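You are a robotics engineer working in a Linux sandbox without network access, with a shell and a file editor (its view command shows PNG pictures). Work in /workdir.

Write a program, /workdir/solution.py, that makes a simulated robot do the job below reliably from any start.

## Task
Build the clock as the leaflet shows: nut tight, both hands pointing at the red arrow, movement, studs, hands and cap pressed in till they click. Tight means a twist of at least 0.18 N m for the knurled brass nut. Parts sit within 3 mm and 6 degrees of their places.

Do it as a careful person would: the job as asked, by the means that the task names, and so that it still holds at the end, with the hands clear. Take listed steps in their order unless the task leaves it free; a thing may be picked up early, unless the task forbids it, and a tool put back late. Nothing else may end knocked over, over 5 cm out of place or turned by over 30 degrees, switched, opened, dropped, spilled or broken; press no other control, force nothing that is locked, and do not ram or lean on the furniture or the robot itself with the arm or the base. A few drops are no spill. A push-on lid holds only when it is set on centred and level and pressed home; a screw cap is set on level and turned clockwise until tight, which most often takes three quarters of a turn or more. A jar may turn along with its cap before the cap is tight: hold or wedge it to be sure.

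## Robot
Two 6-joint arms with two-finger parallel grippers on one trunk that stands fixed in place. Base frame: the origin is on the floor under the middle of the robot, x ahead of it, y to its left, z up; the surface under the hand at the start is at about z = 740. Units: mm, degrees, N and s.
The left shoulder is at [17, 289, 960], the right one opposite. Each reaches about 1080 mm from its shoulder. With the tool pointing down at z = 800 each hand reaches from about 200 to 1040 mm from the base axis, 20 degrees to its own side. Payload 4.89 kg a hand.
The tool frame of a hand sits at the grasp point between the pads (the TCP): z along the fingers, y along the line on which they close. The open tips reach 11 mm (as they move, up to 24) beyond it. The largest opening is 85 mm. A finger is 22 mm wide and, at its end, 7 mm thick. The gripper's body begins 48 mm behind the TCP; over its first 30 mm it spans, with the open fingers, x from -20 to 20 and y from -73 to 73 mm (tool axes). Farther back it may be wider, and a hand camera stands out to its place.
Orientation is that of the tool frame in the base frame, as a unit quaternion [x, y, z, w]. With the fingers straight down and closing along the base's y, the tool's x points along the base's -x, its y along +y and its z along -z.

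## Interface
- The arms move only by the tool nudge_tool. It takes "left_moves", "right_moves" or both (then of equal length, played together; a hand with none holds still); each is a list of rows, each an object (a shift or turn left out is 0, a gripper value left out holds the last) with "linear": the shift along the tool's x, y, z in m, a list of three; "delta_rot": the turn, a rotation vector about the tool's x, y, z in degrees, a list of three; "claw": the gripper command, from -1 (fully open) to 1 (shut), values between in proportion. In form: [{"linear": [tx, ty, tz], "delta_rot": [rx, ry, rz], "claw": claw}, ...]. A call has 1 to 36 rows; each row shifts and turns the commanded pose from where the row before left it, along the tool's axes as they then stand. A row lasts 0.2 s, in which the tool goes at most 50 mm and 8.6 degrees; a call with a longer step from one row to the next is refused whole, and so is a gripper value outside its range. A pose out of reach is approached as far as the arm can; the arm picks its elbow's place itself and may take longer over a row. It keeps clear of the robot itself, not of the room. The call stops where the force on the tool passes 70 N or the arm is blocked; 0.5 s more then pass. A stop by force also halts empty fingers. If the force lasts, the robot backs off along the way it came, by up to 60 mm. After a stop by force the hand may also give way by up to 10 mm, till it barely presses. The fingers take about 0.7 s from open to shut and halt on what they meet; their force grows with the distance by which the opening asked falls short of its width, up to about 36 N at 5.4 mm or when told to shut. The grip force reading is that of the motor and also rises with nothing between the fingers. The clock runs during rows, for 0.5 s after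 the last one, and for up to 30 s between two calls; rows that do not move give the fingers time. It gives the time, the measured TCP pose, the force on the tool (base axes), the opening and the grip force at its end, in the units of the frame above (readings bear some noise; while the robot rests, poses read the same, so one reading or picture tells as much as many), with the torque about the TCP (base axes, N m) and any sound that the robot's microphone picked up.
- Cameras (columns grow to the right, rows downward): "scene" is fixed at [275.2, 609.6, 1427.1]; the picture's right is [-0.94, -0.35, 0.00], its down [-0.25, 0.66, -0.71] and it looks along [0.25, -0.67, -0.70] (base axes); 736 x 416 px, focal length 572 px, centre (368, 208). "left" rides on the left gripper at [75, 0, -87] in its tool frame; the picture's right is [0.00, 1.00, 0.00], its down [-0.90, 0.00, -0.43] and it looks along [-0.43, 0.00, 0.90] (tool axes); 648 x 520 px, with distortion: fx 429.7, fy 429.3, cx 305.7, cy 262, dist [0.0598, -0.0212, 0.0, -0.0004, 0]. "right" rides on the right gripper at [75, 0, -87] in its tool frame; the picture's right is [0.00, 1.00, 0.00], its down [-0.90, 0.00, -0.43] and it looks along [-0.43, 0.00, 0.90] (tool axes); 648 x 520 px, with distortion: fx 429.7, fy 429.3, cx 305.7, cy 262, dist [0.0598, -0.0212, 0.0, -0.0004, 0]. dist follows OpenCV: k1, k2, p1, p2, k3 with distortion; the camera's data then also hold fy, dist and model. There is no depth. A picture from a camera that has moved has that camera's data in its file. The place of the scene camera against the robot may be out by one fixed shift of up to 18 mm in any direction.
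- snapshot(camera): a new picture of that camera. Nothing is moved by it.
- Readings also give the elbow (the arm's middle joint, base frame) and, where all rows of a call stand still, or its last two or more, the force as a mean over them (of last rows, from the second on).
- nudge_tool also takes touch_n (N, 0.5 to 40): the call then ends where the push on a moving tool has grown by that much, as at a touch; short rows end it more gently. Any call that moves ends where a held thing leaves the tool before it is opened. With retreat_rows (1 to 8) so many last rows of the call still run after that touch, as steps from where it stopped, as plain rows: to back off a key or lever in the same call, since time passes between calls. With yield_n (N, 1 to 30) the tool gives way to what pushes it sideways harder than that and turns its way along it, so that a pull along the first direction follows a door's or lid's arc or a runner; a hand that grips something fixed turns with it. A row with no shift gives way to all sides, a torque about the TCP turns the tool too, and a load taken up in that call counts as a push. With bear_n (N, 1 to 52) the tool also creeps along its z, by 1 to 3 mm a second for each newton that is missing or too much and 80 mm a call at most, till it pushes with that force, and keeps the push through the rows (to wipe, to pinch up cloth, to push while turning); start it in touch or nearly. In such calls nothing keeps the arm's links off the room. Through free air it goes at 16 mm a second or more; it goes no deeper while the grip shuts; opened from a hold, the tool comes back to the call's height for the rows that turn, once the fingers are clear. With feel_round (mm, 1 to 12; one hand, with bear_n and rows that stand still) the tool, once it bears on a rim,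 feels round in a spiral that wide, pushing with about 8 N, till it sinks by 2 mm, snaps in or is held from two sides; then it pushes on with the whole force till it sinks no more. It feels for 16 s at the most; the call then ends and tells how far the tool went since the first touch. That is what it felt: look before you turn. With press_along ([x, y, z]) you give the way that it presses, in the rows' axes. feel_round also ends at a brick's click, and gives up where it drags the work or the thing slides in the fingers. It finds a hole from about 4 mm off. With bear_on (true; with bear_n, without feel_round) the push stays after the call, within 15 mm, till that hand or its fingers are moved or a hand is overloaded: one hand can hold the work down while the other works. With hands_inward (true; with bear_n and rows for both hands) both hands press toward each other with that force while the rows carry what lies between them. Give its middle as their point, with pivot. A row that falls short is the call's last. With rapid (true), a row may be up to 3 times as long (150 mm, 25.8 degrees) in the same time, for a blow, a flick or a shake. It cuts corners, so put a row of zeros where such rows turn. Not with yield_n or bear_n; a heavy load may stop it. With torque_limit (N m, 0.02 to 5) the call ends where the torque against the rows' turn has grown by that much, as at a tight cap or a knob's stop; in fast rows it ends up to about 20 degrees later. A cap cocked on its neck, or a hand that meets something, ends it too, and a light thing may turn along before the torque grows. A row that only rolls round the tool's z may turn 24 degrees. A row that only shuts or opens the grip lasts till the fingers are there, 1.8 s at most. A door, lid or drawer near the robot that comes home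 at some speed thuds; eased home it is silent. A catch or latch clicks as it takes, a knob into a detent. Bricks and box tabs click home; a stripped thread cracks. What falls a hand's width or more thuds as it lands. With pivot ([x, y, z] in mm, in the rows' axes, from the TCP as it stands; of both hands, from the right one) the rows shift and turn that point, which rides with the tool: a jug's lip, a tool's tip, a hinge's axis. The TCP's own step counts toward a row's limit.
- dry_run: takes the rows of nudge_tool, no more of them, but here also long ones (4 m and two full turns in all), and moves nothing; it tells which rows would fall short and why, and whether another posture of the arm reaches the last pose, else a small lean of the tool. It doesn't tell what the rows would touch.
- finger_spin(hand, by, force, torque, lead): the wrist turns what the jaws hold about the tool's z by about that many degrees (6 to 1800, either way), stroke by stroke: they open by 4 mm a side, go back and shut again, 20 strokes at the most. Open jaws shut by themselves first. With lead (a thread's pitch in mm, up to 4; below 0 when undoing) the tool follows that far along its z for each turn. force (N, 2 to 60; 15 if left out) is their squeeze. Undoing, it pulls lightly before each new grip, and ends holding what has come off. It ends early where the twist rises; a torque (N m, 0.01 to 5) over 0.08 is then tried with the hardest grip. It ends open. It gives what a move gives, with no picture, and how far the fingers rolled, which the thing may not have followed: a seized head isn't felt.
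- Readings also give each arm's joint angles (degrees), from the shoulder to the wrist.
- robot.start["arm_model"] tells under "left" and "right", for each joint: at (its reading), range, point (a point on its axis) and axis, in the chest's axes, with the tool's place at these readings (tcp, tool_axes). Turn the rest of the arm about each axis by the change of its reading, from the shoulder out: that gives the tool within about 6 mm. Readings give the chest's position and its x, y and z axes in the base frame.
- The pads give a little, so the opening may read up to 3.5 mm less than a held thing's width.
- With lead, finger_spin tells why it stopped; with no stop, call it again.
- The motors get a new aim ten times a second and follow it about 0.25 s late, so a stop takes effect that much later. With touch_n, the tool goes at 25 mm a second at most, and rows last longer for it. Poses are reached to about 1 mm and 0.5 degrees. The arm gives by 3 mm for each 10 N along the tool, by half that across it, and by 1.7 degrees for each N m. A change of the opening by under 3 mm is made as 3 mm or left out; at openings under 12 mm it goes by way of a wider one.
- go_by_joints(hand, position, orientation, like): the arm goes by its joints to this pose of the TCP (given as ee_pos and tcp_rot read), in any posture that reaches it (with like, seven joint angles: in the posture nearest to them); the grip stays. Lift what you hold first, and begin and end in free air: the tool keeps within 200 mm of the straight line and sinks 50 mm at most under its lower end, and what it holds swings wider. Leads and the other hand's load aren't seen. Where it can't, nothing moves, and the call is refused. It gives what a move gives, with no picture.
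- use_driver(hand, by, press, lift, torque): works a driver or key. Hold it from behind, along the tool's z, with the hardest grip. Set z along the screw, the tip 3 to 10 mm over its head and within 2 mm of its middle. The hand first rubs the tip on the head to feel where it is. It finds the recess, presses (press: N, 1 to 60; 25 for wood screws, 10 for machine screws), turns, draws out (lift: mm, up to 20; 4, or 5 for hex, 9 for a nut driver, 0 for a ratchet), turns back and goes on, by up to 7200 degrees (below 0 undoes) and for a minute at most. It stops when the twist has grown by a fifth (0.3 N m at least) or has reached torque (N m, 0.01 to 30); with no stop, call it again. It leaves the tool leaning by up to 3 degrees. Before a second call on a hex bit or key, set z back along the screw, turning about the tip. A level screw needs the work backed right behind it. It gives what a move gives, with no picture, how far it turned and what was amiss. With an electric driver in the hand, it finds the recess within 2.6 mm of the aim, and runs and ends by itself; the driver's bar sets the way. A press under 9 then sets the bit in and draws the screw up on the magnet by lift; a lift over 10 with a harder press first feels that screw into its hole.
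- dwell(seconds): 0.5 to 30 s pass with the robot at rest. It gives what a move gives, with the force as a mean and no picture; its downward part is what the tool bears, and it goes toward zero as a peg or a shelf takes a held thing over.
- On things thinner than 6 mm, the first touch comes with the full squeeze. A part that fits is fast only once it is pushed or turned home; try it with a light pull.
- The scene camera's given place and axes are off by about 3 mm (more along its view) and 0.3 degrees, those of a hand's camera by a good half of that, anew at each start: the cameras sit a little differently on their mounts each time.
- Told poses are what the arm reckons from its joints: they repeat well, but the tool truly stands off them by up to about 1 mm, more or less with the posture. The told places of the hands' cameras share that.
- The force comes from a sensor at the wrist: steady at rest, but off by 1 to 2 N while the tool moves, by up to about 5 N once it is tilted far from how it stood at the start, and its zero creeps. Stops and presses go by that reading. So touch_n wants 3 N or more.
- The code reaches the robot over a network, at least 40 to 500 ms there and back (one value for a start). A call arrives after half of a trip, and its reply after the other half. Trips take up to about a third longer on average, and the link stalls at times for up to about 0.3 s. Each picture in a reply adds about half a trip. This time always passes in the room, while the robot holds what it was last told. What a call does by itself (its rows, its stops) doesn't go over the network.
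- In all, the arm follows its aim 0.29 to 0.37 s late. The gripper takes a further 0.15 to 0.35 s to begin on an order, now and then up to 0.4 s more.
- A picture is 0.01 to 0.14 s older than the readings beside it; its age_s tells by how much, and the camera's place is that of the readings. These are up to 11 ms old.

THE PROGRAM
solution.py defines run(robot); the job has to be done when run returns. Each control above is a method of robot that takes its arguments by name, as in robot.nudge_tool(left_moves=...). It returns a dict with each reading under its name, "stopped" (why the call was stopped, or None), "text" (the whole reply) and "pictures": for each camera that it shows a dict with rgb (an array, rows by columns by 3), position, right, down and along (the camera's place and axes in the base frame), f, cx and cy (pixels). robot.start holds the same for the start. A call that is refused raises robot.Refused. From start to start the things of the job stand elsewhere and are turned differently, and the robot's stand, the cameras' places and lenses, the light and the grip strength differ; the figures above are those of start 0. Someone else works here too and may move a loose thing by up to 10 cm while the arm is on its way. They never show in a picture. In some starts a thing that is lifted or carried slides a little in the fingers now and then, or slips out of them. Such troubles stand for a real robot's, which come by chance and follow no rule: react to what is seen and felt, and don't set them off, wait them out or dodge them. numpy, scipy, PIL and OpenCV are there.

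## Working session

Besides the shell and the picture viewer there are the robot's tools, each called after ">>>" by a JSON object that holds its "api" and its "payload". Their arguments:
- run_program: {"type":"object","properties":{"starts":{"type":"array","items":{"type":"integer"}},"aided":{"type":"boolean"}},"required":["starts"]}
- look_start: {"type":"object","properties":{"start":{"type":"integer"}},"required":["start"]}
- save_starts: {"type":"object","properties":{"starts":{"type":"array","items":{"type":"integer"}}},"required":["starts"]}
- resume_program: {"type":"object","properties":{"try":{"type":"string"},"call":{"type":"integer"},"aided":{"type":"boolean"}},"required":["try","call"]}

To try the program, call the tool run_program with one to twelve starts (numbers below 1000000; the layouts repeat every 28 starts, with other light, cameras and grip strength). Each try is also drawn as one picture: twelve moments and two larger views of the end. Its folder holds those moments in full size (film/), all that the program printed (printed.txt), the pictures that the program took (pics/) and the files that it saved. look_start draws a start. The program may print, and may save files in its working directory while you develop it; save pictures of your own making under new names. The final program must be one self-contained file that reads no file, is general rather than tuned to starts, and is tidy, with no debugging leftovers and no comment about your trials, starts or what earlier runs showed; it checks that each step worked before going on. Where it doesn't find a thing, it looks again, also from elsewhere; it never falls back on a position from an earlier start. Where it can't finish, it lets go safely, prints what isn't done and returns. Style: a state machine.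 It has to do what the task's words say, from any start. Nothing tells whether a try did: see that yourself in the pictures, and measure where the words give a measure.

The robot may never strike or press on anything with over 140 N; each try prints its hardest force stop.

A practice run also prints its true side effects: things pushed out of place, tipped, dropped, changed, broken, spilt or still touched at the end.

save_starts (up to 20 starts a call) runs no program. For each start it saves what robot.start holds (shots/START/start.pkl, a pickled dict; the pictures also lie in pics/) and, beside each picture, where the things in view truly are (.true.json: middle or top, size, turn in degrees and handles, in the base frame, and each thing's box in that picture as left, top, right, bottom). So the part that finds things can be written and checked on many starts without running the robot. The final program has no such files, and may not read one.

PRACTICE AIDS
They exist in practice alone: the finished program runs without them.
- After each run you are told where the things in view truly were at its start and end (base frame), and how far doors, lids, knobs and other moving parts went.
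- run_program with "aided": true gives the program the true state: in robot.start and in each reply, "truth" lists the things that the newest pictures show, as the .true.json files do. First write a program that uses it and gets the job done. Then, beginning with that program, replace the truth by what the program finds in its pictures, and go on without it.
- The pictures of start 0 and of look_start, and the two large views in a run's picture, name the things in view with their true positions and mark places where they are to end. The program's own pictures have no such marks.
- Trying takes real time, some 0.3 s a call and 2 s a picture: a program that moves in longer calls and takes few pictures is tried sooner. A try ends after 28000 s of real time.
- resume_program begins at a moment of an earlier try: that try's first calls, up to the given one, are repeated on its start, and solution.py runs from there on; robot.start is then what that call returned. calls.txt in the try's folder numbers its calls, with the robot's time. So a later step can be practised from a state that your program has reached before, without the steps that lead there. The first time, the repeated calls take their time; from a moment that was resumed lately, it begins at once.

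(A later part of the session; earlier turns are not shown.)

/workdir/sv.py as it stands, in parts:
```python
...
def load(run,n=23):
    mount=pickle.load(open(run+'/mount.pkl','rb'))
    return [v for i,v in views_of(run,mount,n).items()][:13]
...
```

View /workdir/v/m.png

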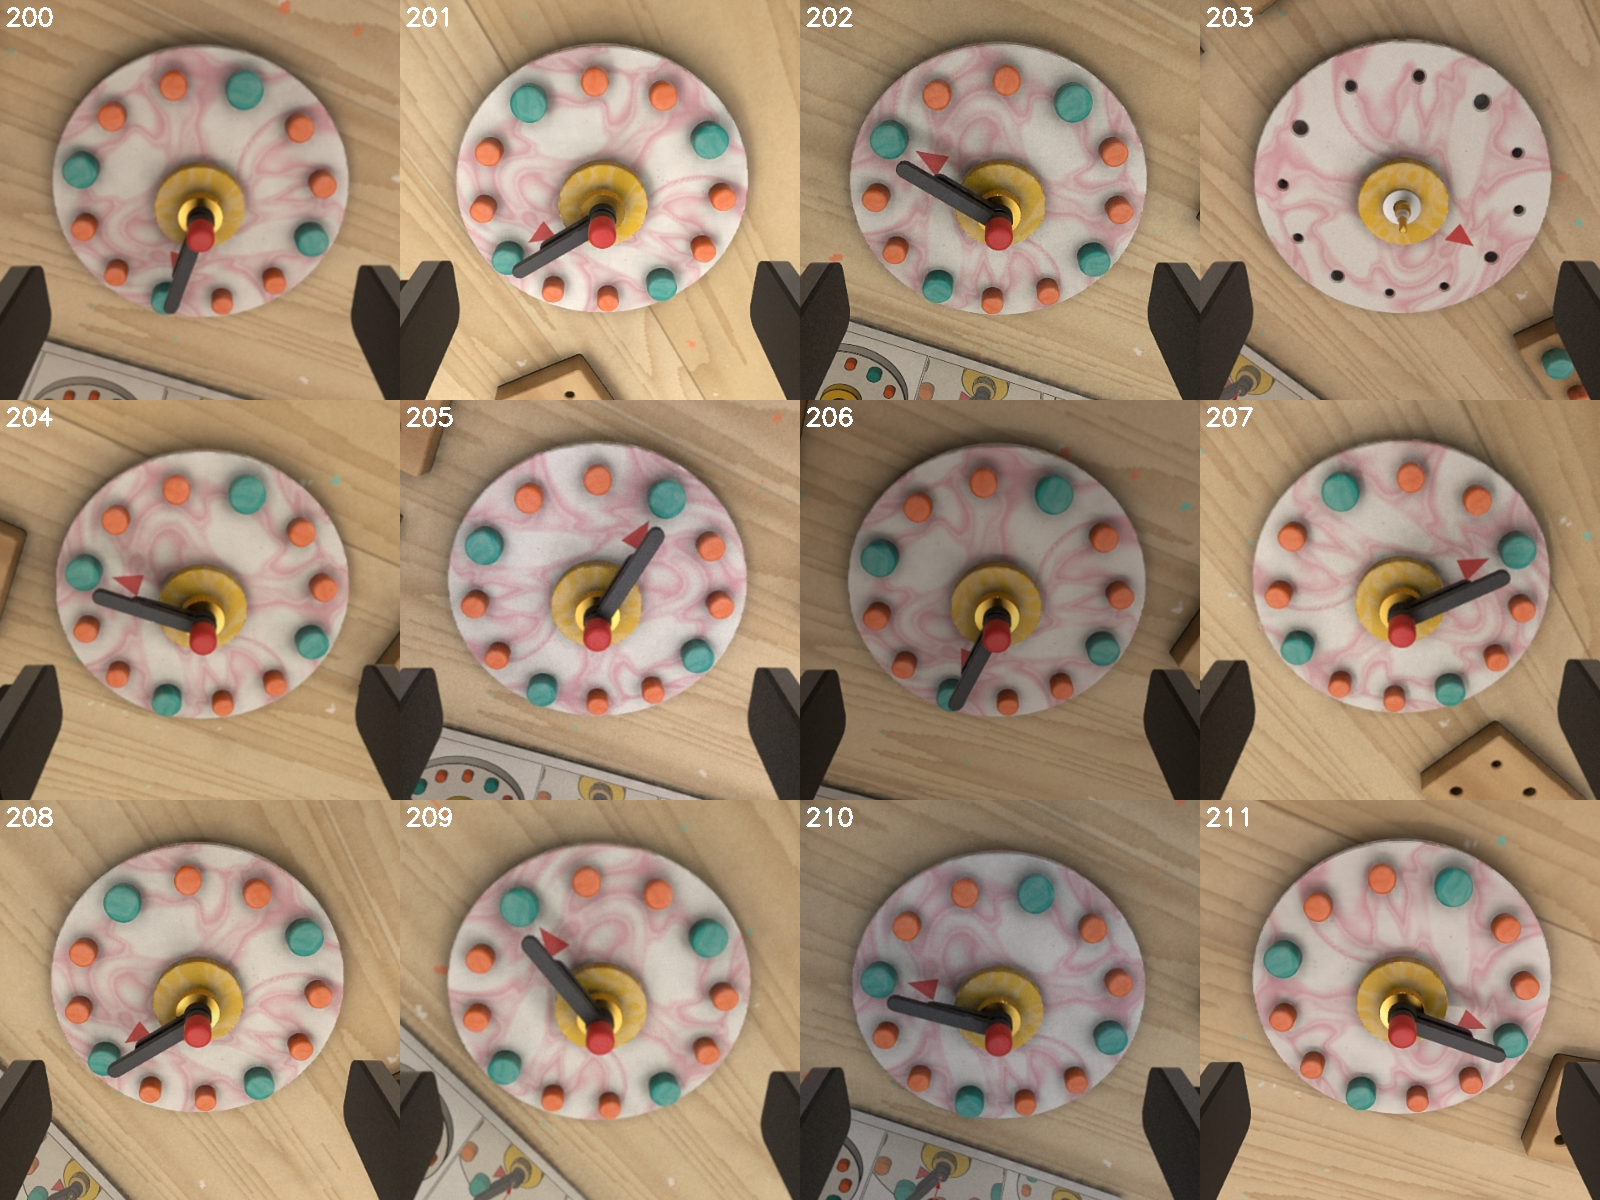

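```bash
cd /workdir; cat src/d_bench.py; cat src/z_dev.py; cat exp/trace.py
```

```text
# ---------------------------------------------------------------- the table

RACK_HEIGHT, RACK_PITCH = 18.0, 42.0
RACK = block((-63, 63), (-42, 42), (0, RACK_HEIGHT))
RACK_HOLES = block((-RACK_PITCH, 0, RACK_PITCH), (-RACK_PITCH / 2, RACK_PITCH / 2), (RACK_HEIGHT,))
REST_PLACES = {HOUR: (-28.0, 50.5, 16.0), MINUTE: (-27.7, 5.7, 16.0), WASHER: (0.0, -52.0, 17.0)}
REST = [block((-42, 42), (-75, 75), (0, 8)),
        block((-31, -25), (-20, 70), (0, 16)), block((9, 15), (-20, 70), (0, 18)),
        lathe((7.5, -17), (7.5, 0), sides=12) + REST_PLACES[WASHER],
        lathe((4, 0), (4, 8), sides=8) + REST_PLACES[WASHER]]
LEAFLET_SLOPE, LEAFLET_HEIGHT = 57.0, 260.0
GOOD_FIT = 0.5
LOOKALIKES = {NUT: (NUT, COVER, MOVEMENT), WASHER: (WASHER, HOUR, MINUTE),
              HOUR: (HOUR, MOVEMENT), MINUTE: (MINUTE, HOUR, MOVEMENT)}


def rack_marks(views):
    """Places that may be holes of a rack, each with a weight: empty holes tell more than studs."""
    level = TABLE + RACK_HEIGHT
    marks = [(place, 1.0) for view in views for place, area in view.blobs("hole", level - 0.5) if 20 < area < 100]
    return marks + [(view.on_level(pixel, level + HEAD / 2), 0.1)
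                    for view in views for kind in (TEAL, ORANGE) for pixel in view.spots(kind)]


def match_rack(rack, marks):
    """The rack laid on the marks that lie at its holes, and how many of its holes have one."""
    places, weights = np.array([place[:2] for place, _ in marks]), np.array([weight for _, weight in marks])
    distances = np.linalg.norm(carry(rack, RACK_HOLES)[:, None, :2] - places, axis=2)
    holes, chosen = np.nonzero(distances < 4.5)
    if len(set(holes)) < 3:
        return rack, 0
    return laid_on(RACK_HOLES[holes], places[chosen], weights[chosen]), len(set(holes))


def find_racks(views, dial):
    marks = [mark for mark in rack_marks(views) if level_distance(mark[0], dial[:3, 3]) > DIAL_RADIUS]
    places = []
    for place, _ in marks:
        if all(level_distance(place, other) > 4 for other in places):
            places.append(place)
    fits = [match_rack(laid_on(RACK_HOLES[[k, k + 1]], (a, b), np.ones(2)), marks)
            for a, b in itertools.combinations(places, 2) if abs(level_distance(a, b) - RACK_PITCH) < 3.5
            for k in (0, 2, 4)]
    racks = []
    for rack, count in sorted(fits, key=lambda fit: -fit[1]):
        if count >= 5 and all(level_distance(rack[:3, 3], other[:3, 3]) > 80 for other in racks):
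            racks.append(match_rack(rack, marks)[0])
    return racks


def find_leaflets(views, dial):
    """Wedges that stand for the pale boards behind the dial, which lean away from their feet."""
    corner, size, step = np.array([dial[0, 3] + DIAL_RADIUS, -600.0, TABLE]), (140, 400), 3.0
    (pale, seen), (wood, _) = (coverage(views, colour, corner, size, step) for colour in ("pale", "wood"))
    board = (pale > 0.5 * seen + 0.1) & (cv2.blur(np.float32(wood > 0.5 * seen + 0.1), (25, 1), anchor=(0, 0)) < 0.25)
    ys, xs = np.indices(board.shape) * step
    board &= np.hypot(corner[0] + xs - dial[0, 3], corner[1] + ys - dial[1, 3]) > DIAL_RADIUS + 14
    rows = np.flatnonzero(board.any(1) & ~board[:, 0])
    fronts, wedges = board.argmax(1), []
    while len(rows) > 20:
        lines = [(slope, fronts[row] - slope * row) for row in rows[::3] for slope in np.linspace(-0.3, 0.3, 21)]
        on_line = max((rows[np.abs(np.polyval(line, rows) - fronts[rows]) < 1.6] for line in lines), key=len)
        on_line = max(np.split(on_line, np.flatnonzero(np.diff(on_line) > 25) + 1), key=len)
        if len(on_line) < 20:
            break
        ends = on_line[[0, -1]] + (-2, 2)
        front = np.polyval(np.polyfit(on_line, fronts[on_line], 1), ends)
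        foot = corner + step * np.column_stack([front, ends, (0, 0)])
        back = foot + unit(np.cross(foot[1] - foot[0], Z)) * LEAFLET_HEIGHT / np.tan(np.radians(LEAFLET_SLOPE))
        wedges.append(Solid(np.vstack([foot, back, back + LEAFLET_HEIGHT * Z])))
        rows = rows[(rows < ends[0]) | (rows > ends[1])]
    return wedges


class Bench:
    """What is known to stand on the table."""

    def __init__(self):
        self.dial, self.rest = None, None
        self.racks, self.leaflets, self.overview = [], [], []
        self.loose, self.done = [], []
        self.misses = []    # parts that weren't there at a closer look, or that the fingers didn't get
        self.taken = None   # the part that was picked up last, as it lay

    @property
    def filled(self):
        return [step.hole for step in self.done if step.hole is not None]

    def parts(self, without=()):
        built = [Part(step.kind, step.seat(self.dial)) for step in self.done if step not in without]
        return built + [part for part in self.loose if part not in without]

    def solids(self, without=()):
        boards = [carry(rack, RACK) for rack in self.racks] + ([] if self.dial is None else [carry(self.dial, DIAL)])
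        boards += [] if self.rest is None else [carry(self.rest, piece) for piece in REST]
        return ([Solid(board) for board in boards] + self.leaflets
                + [solid for part in self.parts(without) for solid in part.solids])

    def holes(self):
        return np.vstack([hole_places(self.dial)] + [carry(rack, RACK_HOLES) for rack in self.racks])

    def edge_maps(self, kind, point, views, without=()):
        solids = self.solids(without)
        colours = ("yellow", "brass", "dark") if kind is MOVEMENT else (kind.colour,)
        alike = [piece for part in self.parts(without) if part.kind.colour in colours for piece in part.pieces]
        alike += [carry(self.dial, ARROW)] if kind is CAP else []
        # On the pale dial a dark part can't be told from its shadow as sharply.
        blur = 1.0 if kind.keyed and level_distance(point, self.dial[:3, 3]) < DIAL_RADIUS else 0.0
        return [EdgeMap(view, kind, point, solids, alike, blur) for view in views]

    def fit_spot(self, kind, view, pixel, views, without=()):
        """The part of this kind that shows at the pixel, as it rests on the table or on something else."""
        levels, solids = {TABLE, TABLE + REST_PLACES.get(kind, 0 * Z)[2]}, self.solids(without)
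        for solid in solids:
            level = solid.high[2]
            broad = (solid.high - solid.low)[:2].max() > 35 and level < TABLE + 40
            if broad and solid.clearance(view.on_level(pixel, level + 6)[None] - 10 * Z, 9) < 9:
                levels.add(round(level))
        maps = self.edge_maps(kind, view.on_level(pixel, TABLE + 12), views, without)
        fit = min((fit for level in levels for fit in resting_fits(kind, view, pixel, level, maps)),
                  key=lambda fit: fit.misfit + 0.08 * overlap(fit, solids))
        over_seat = view.on_level(pixel, TABLE + kind.seat + kind.middle)
        if not kind.pin and level_distance(over_seat, self.dial[:3, 3]) < 18:
            seated = min(resting_fits(kind, view, pixel, TABLE + kind.seat + 1, maps), key=lambda fit: fit.misfit)
            fit = seated if seated.misfit < fit.misfit + 0.08 else fit
        for hole in self.holes() if kind.pin else ():
            if level_distance(view.on_level(pixel, hole[2] + kind.middle), hole) < 6:
                sunk = fit_outline(Part(kind, pose(hole)), maps, freedoms([2 * X, 2 * Y, 0.3 * Z]))
                if sunk.misfit < max(0.3, fit.misfit + 0.1):
                    return sunk
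        if kind is CAP and fit.tilt < 6 and view.shows_bore(fit):
            return fit.turned_over()
        return leaning_fit(fit, maps)

    def find_parts(self, kind, views):
        """All that looks like a loose part of this kind, the likeliest first."""
        spots = [(view, pixel, view.on_level(pixel, TABLE + 12)) for view in views for pixel in view.spots(kind)]
        spots.sort(key=lambda spot: level_distance(spot[0].position, spot[2]))
        known, found, tried = [part for part in self.parts() if part.kind in LOOKALIKES.get(kind, (kind,))], [], []
        for view, pixel, place in spots:
            taken = self.leaflets + [solid for part in known + found for solid in part.solids]
            again = sum(level_distance(place, other) < 12 for other in tried)
            if (again > 1 or not within_reach(place)
                    or any(solid.crossed(view.position, view.on_level(pixel, TABLE)[None])[0] for solid in taken)):
                continue
            tried.append(place)
            cross = place + kind.size * np.array([X, -X, Y, -Y])
            others = sorted((other for other in views if other.sees(cross).all()
                             and angle_between(other.position - place, view.position - place) > 12),
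                            key=lambda other: np.linalg.norm(other.position - place))
            fit = self.fit_spot(kind, view, pixel, [view] + (others[again:] or others)[:1])
            if fit.misfit < GOOD_FIT and self.has_room_for(fit, found):
                found.append(fit)
        return sorted(found, key=self.doubt)

    def doubt(self, part):
        """Grows for a part that fits badly, lies in an unlikely place, or has been missed before."""
        far_off = max(0.0, level_distance(part.middle, self.dial[:3, 3]) - 380)
        if self.taken is not None and self.taken.kind is part.kind and not part.kind.pin:
            far_off += 2 * max(0.0, level_distance(part.middle, self.taken.middle) - 350)
        off_rest = part.kind in REST_PLACES and not self.on_rest(part)
        return (part.misfit + far_off / 500 + 0.03 * overlap(part, self.solids())
                + 0.2 * (off_rest + len(self.misses_of(part))))

    def misses_of(self, part):
        return [other for other in self.misses
                if other.kind is part.kind and level_distance(other.middle, part.middle) < 10]

    def on_rest(self, part):
        """Whether a hand or the washer lies in its place on the parts rest, as far as that is known."""
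        place = REST_PLACES[part.kind]
        return (abs(part.pose[2, 3] - TABLE - place[2]) < 4 and part.tilt < 6 and not self.on_dial(part)
                and (self.rest is None or level_distance(part.pose[:3, 3], carry(self.rest, place)) < 12))

    def has_room_for(self, part, others=()):
        return all(np.linalg.norm(part.middle - other.middle) > 9 for other in self.loose + list(others))

    def take_stock(self, views):
        """Finds the racks, the leaflet, the parts rest and the loose parts anew."""
        self.overview, self.loose = views, []
        self.racks, self.leaflets = find_racks(views, self.dial), find_leaflets(views, self.dial)
        for kind in KINDS:
            needed = sum(step.kind is kind and step not in self.done for step in LEAFLET)
            self.loose += self.find_parts(kind, views)[:needed] if needed else []
            self.place_rest()

    def place_rest(self):
        """The parts rest is told by the hands and the washer that lie on it."""
        own, seen = [], []
        for part in self.loose:
            if part.kind in REST_PLACES and self.on_rest(part):
                for along in (0 * X, 40 * X) if part.kind.keyed else (0 * X,):
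                    own.append(REST_PLACES[part.kind] + along)
                    seen.append(carry(part.pose, along))
        if len(own) > 1:
            rest = laid_on(own, seen, np.ones(len(own)))
            if np.abs(carry(rest, own) - seen)[:, :2].max() < 8:
                self.rest = rest

    def look_closer(self, part, views):
        """Fits a loose part anew in views that were taken of it, or forgets it where it has gone."""
        view = views[-1]
        spots = sorted(view.spots(part.kind), key=lambda pixel: np.linalg.norm(pixel - view.project(part.middle)))
        self.loose.remove(part)
        fits = (self.fit_spot(part.kind, view, pixel, views) for pixel in spots[:2]
                if level_distance(view.on_level(pixel, part.middle[2]), part.middle) < 30)
        fit = next((fit for fit in fits if fit.misfit < GOOD_FIT and self.has_room_for(fit)), None)
        if fit is None or fit.misfit > 0.2 and not fit.kind.pin:
            # Its patch may have run together with a shadow or a neighbour.
            as_known = leaning_fit(self.adjust(part, views), self.edge_maps(part.kind, part.middle, views))
            fit = as_known if fit is None or as_known.misfit < fit.misfit - 0.08 else fit
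        if fit.misfit > GOOD_FIT or not self.has_room_for(fit):
            self.misses.append(part)
            return None
        fit.examined = True
        self.loose.append(fit)
        return fit

    def adjust(self, part, views):
        """Corrects a loose part's pose by a little, and tells how well it suits the last view."""
        maps = self.edge_maps(part.kind, part.middle, views, [part])
        turns = [6 * Z] if part.kind.keyed or 20 < part.tilt < 160 else []
        fit = fit_outline(part, maps, freedoms([3 * X, 3 * Y, (0.5 if len(maps) > 1 else 0.05) * Z], turns))
        fit.misfit = fit_outline(fit, maps[-1:], freedoms([0.01 * Z]), 1).misfit
        return fit

    def fit_held(self, part, view, tool, fingers):
        """Corrects a part in a gripper. It is a little off every way, or it has slid up or down the pads."""
        kind, closing = part.kind, tool[:3, 1]
        edges, = self.edge_maps(kind, part.middle, [view])
        edges.blur, edges.solids = 0.8, edges.solids + [Solid(piece) for piece in fingers]
        if kind is MOVEMENT:
            edges.merged |= view.paint(fingers, 3) > 0
        turns = [8 * part.axis] if kind.keyed else []
        shifts = tool[:3, :3].T * [[1.0], [0.6], [1.5]]
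        depth = unit(np.linalg.solve(shifts.T, part.middle - view.position))
        freedom = freedoms(shifts - np.outer(depth, depth @ shifts), turns)
        spins = (0, 90, 180, 270) if kind is MOVEMENT and not fingers else (0,)
        fits = {spin: fit_outline(Part(kind, part.pose @ pose(axes=turn(Z, spin))), [edges], freedom) for spin in spins}
        near = fits[min(spins, key=lambda spin: fits[spin].misfit + 0.05 * bool(spin))]
        down = unit(np.cross(closing, np.cross(closing, Z)))
        sliding = freedoms([4 * down, 0.6 * closing], turns)
        slid = min((fit_outline(Part(kind, shifted(part.pose, by * down)), [edges], sliding) for by in (-5, 5, 12)),
                   key=lambda fit: fit.misfit)
        far = np.linalg.norm(near.middle - part.middle) - 2.5
        fit = slid if slid.misfit < near.misfit + 0.08 * max(far, -1.0) else near
        return fit if fit.misfit < GOOD_FIT else part

    def fit_seat(self, step, views):
        part = Part(step.kind, step.seat(self.dial))
        maps = self.edge_maps(step.kind, part.middle, views, [step])
        return fit_outline(part, maps, freedoms([1.5 * X, 1.5 * Y, 0.3 * Z], [5 * Z] if step.kind.keyed else []))

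    def in_seat(self, step, views):
        """The step's part as the views show it in its seat, or None if they don't."""
        fit = self.fit_seat(step, views)
        beside = level_distance(fit.pose[:3, 3], step.seat(self.dial)[:3, 3])
        return fit if fit.misfit < GOOD_FIT and beside < 2 else None

    def askew(self, part):
        """By how much the part points beside the arrow."""
        return wrapped(bearing(part.pose[:3, 0]) - bearing(self.dial[:3, 0]))

    def refresh(self, part, views):
        """Corrects the racks and the parts that stand near a part."""
        marks = rack_marks(views)
        self.racks = [match_rack(rack, marks)[0] if marks else rack for rack in self.racks]
        for i, other in enumerate(self.loose):
            if other is not part and level_distance(other.middle, part.middle) < other.kind.size + 45:
                fit = self.adjust(other, views)
                self.loose[i] = fit if fit.misfit < GOOD_FIT else other
        self.place_rest()

    def on_dial(self, part):
        return level_distance(part.middle, self.dial[:3, 3]) < DIAL_RADIUS and part.middle[2] > TABLE + DIAL_HEIGHT

    def at_spindle(self, part):
        return level_distance(part.middle, self.dial[:3, 3]) < 6 and part.middle[2] < TABLE + SPINDLE_TOP

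    def lies_free(self, part):
        """Whether the part is neither on the spindle nor a stud in a hole."""
        return not (self.at_spindle(part) or part.kind.pin and part.tilt < 20)

    def topmost(self, part):
        """The part itself, or the one that lies on it."""
        return next((other for other in self.loose if other.middle[2] > part.middle[2] + 7
                     and level_distance(other.middle, part.middle) < part.kind.radius + 2), part)

    def is_bare(self, place, radius):
        """Whether the overview shows plain table all round the place."""
        points = place + np.array([r * radius * heading(a) for r in (0.3, 0.65, 1) for a in range(0, 360, 20)])
        wood = np.any([view.sees(points) & (view.sample(view.score("wood"), points) > 0)
                       for view in self.overview], axis=0)
        return wood.mean() > 0.93


def overlap(part, solids):
    """How deep the part's main piece lies in a solid, beyond what the fits may be out by."""
    corners = part.pieces[0]
    points = np.vstack([corners, (corners + np.roll(corners, len(corners) // 8, axis=0)) / 2])
    return max(0.0, -1.5 - min(solid.clearance(points, 0.0) for solid in solids)) if solids else 0.0


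def within_reach(place):
    return 250 < place[0] < 1020 and -560 < place[1] < 490


# ---- development harness (not part of the final program)
import pickle as _pickle, time as _time
np.set_printoptions(precision=2, suppress=True, linewidth=220)
_RESUME = None


class _Recorder:
    def __init__(self, robot):
        self.robot, self.Refused, self.start, self.n = robot, robot.Refused, robot.start, 0
        self.file, self.old = open("log.pkl", "wb"), None
        global _RESUME
        if _RESUME:
            _RESUME = min(_RESUME, key=lambda r: abs(r[2] - robot.start["time_s"]) + np.abs(np.subtract(r[3], robot.start["right_ee_pos"] + robot.start["left_ee_pos"])).sum())
            self.old = open("/workdir/runs/%s/log.pkl" % _RESUME[0], "rb")
            self.start = self.replay("start")
        self.store("start", {}, self.start)

    def replay(self, name):
        was, _, reply = _pickle.load(self.old)
        assert was == name, "replay differs at call %d: %s, was %s" % (self.n + 1, name, was)
        reply["pictures"] = {c: dict(p, rgb=cv2.imdecode(p["rgb"], 1)) for c, p in reply["pictures"].items()}
        return reply

    def store(self, name, kw, reply):
        out = dict(reply)
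        out["pictures"] = {c: dict(p, rgb=cv2.imencode(".png", p["rgb"])[1]) for c, p in reply.get("pictures", {}).items()}
        _pickle.dump((name, kw, out), self.file); self.file.flush()

    def __getattr__(self, name):
        def call(**kw):
            if _RESUME and self.n < _RESUME[1]:
                reply = self.replay(name)
            else:
                reply = getattr(self.robot, name)(**kw)
            self.n += 1
            self.store(name, kw, reply)
            return reply
        return call


_run = run


def run(robot):
    import traceback
    recorder, out, plain = _Recorder(robot), open("notes.txt", "w"), print
    def to_file(*a, **k):
        plain(f"[{recorder.n}]", *a, file=out); out.flush()
    globals()["print"] = to_file
    globals()["_recorder"] = recorder
    t = _time.time()
    try:
        _run(recorder)
    except Exception:
        to_file(traceback.format_exc())
        plain("CRASH", traceback.format_exc()[-200:])
    plain("real time %.0f s, cpu %.0f s" % (_time.time() - t, _time.process_time()))


def _trace():
    def short(x):
        if isinstance(x, Part): return '%s(%s t%.0f b%.0f m%.2f)' % (x.kind.name[:4], x.pose[:3, 3].round(1), x.tilt, bearing(x.pose[:3, 0] if x.kind.keyed and x.tilt < 20 else x.axis), x.misfit)
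        if isinstance(x, Grasp): return 'G(%s %s c%.0f open%.0f lean%.0f %s)' % (x.hand, x.use.name, x.cost, x.opening, angle_between(x.tool[:3, 2], -Z), short(x.part))
        if isinstance(x, float): return '%.2f' % x
        if isinstance(x, np.ndarray) and x.shape == (4, 4): return '%s b%.1f' % (x[:3, 3].round(1), bearing(x[:3, 0]))
        return str(x)[:100]
    def wrap(cls, name, show):
        f = getattr(cls, name)
        def g(self, *a, **k):
            t = _time.process_time()
            r = f(self, *a, **k)
            s = show(self, r, a, k)
            if s: print('   ' + name, s, *(['cpu%.0f' % (_time.process_time() - t)] if _time.process_time() - t > 3 else []))
            return r
        setattr(cls, name, g)
    def state(name):
        f = getattr(Job, name)
        def g(self):
            if name != 'choose': print(name.upper(), self.step, 't%.0f' % self.rig.readings['time_s'])
            _pickle.dump(self.rig.mount, open('mount.pkl', 'wb'))
            return f(self)
        setattr(Job, name, g)
    for s in State:
        if s is not State.DONE: state(s.name.lower())
    def true(view, p):
        tr = [x for x in getattr(view, 'truth', None) or [] if np.linalg.norm(np.array(x['centre']) - (p.points.min(0) + p.points.max(0)) / 2) < 14 and p.kind.name.split()[0] in x['name']]
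        return ' err%s y%.0f t%.0f' % (((p.points.min(0) + p.points.max(0)) / 2 - tr[0]['centre']).round(1), tr[0]['yaw'], tr[0]['tilt']) if tr else ''
    snap = Rig.snapshot
    def snapshot(self, hand):
        v = snap(self, hand); v.truth = self.readings.get('truth'); return v
    Rig.snapshot = snapshot
    wrap(Planner, 'errand', lambda s, r, a, k: short(r))
    wrap(Bench, 'take_stock', lambda s, r, a, k: 'dial ' + short(s.dial) + ' racks %d rest %s n=%d ' % (len(s.racks), s.rest is not None, len(s.loose)) + ' '.join('%s(%.0f,%.0f,%.0f t%.0f m%.2f)' % (p.kind.name[:3], *p.middle - TABLE * Z, p.tilt, p.misfit) for p in s.loose))
    wrap(Bench, 'look_closer', lambda s, r, a, k: short(r) + (true(a[1][-1], r) if r else ''))
    wrap(Bench, 'fit_held', lambda s, r, a, k: 'moved %s turn %.1f m%.2f' % ((a[2][:3, :3].T @ (r.pose[:3, 3] - a[0].pose[:3, 3])).round(1), np.linalg.norm(turn_vector(r.pose[:3, :3] @ a[0].pose[:3, :3].T)), r.misfit) + true(a[1], r))
    wrap(Bench, 'fit_seat', lambda s, r, a, k: '%s m%.2f d%.1f turn %.1f' % (a[0], r.misfit, level_distance(r.pose[:3, 3], a[0].seat(s.dial)[:3, 3]), wrapped(bearing(r.pose[:3, 0]) - bearing(s.dial[:3, 0]))))
    wrap(Job, 'locate_dial', lambda s, r, a, k: '%s %s' % (r, short(s.bench.dial)))
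    wrap(Job, 'twist_nut', lambda s, r, a, k: '%s %s %.2f %s' % (a, r, s.rig.twist(s.hand), (s.rig.readings['stopped'] or '')[11:17]))
    wrap(Job, 'take_nut', lambda s, r, a, k: 'left %.1f ahead %.0f z %.1f' % (a[0], r, s.rig.tool(s.hand)[2, 3]))
    wrap(Job, 'feel_top', lambda s, r, a, k: short(r))
    wrap(Rig, 'touch', lambda s, r, a, k: '%.0fN %.1f %s%s' % (a[2] if len(a) > 2 else 5, r, 'stop' if s.readings['stopped'] else '', ''.join(' ' + l for l in s.readings['text'].split('\n') if l.startswith('heard'))))
    wrap(Rig, 'grip', lambda s, r, a, k: '%s %.1f %.0fN' % (a[0], r, s.readings[a[0] + '_grasp_force']) if a[1] == 0 else '')
    wrap(Rig, 'feel_in', lambda s, r, a, k: ' | '.join(l.split('; the comm')[0].split(': ', 1)[-1][:60] for l in s.readings['text'].split('\n') if l.startswith(('the ', 'heard', 'stopped'))) + ' z%.1f' % s.tool(a[0])[2, 3])
    pick = Job.pick
    def p(self):
        print('    ' + short(self.grasp)); return pick(self)
    Job.pick = p
    adj = Bench.adjust
    def adjust(self, part, views):
        r = adj(self, part, views)
        if len(views) == 3: print('   adjust', (r.pose[:3, 3] - part.pose[:3, 3]).round(1), 'm%.2f' % r.misfit)
        return r
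    Bench.adjust = adjust


_trace()
```

```bash
cd /workdir; cat > slips.py <<'E'
import glob,pickle,re,numpy as np
for d in sorted(glob.glob('runs/04[0-9]_start*')+glob.glob('runs/03[5-9]_start*')):
    try: notes=open(d+'/notes.txt').read().split('\n')
    except: continue
    hits=[(i,l) for i,l in enumerate(notes) if re.search(r'slipped out|left the tool',l) and not l.split(']')[1].startswith('    ')]
    if not hits: continue
    log=[]
    with open(d+'/log.pkl','rb') as f:
        try:
            while True:
                n,kw,r=pickle.load(f); r.pop('pictures',None); log.append((n,kw,r))
        except EOFError: pass
    for i,l in hits:
        n=int(re.match(r'\[(\d+)\]',l).group(1))
        if n>=len(log): continue
        # find call where it left
        k=next((j for j in range(n,max(0,n-6),-1) if 'left the tool' in (log[j][2].get('stopped') or '')),n)
        hand='left' if 'left_moves' in log[k][1] else 'right'
        pos=np.array(log[k][2][hand+'_ee_pos']); prev=np.array(log[k-1][2][hand+'_ee_pos'])
        kind=l.split('] ')[1].split(':')[0][:12]
        nxt=next((m for m in notes[i:] if 'take_stock' in m),'')
        prv=next((m for m in notes[:i][::-1] if 'take_stock' in m),'')
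        P=lambda s:[(a,np.array([float(b),float(c),float(e)]),t) for a,b,c,e,t in re.findall(r'(\w+)\((-?\d+),(-?\d+),(-?\d+) t(\d+)',s)]
        new=[(a,p,t) for a,p,t in P(nxt) if a==kind[:3] and all(np.linalg.norm(p-q)>6 for b,q,_ in P(prv) if b==a)]
        st=(log[k][2].get('stopped') or '')[:18]
        print(d[5:],kind,st,'rows',len(log[k][1].get(hand+'_moves',[])),'from',prev.round(),'at',pos.round(),'->',[(p.tolist(),t,round(np.hypot(*(p-pos)[:2]))) for a,p,t in new][:2])
E
python3 slips.py 2>&1 | cut -c1-230
```

```text
Traceback (most recent call last):
  File "/workdir/slips.py", line 19, in <module>
    pos=np.array(log[k][2][hand+'_ee_pos']); prev=np.array(log[k-1][2][hand+'_ee_pos'])
                                                           ~~~~~~~~~~~^^^^^^^^^^^^^^^^
KeyError: 'left_ee_pos'
```

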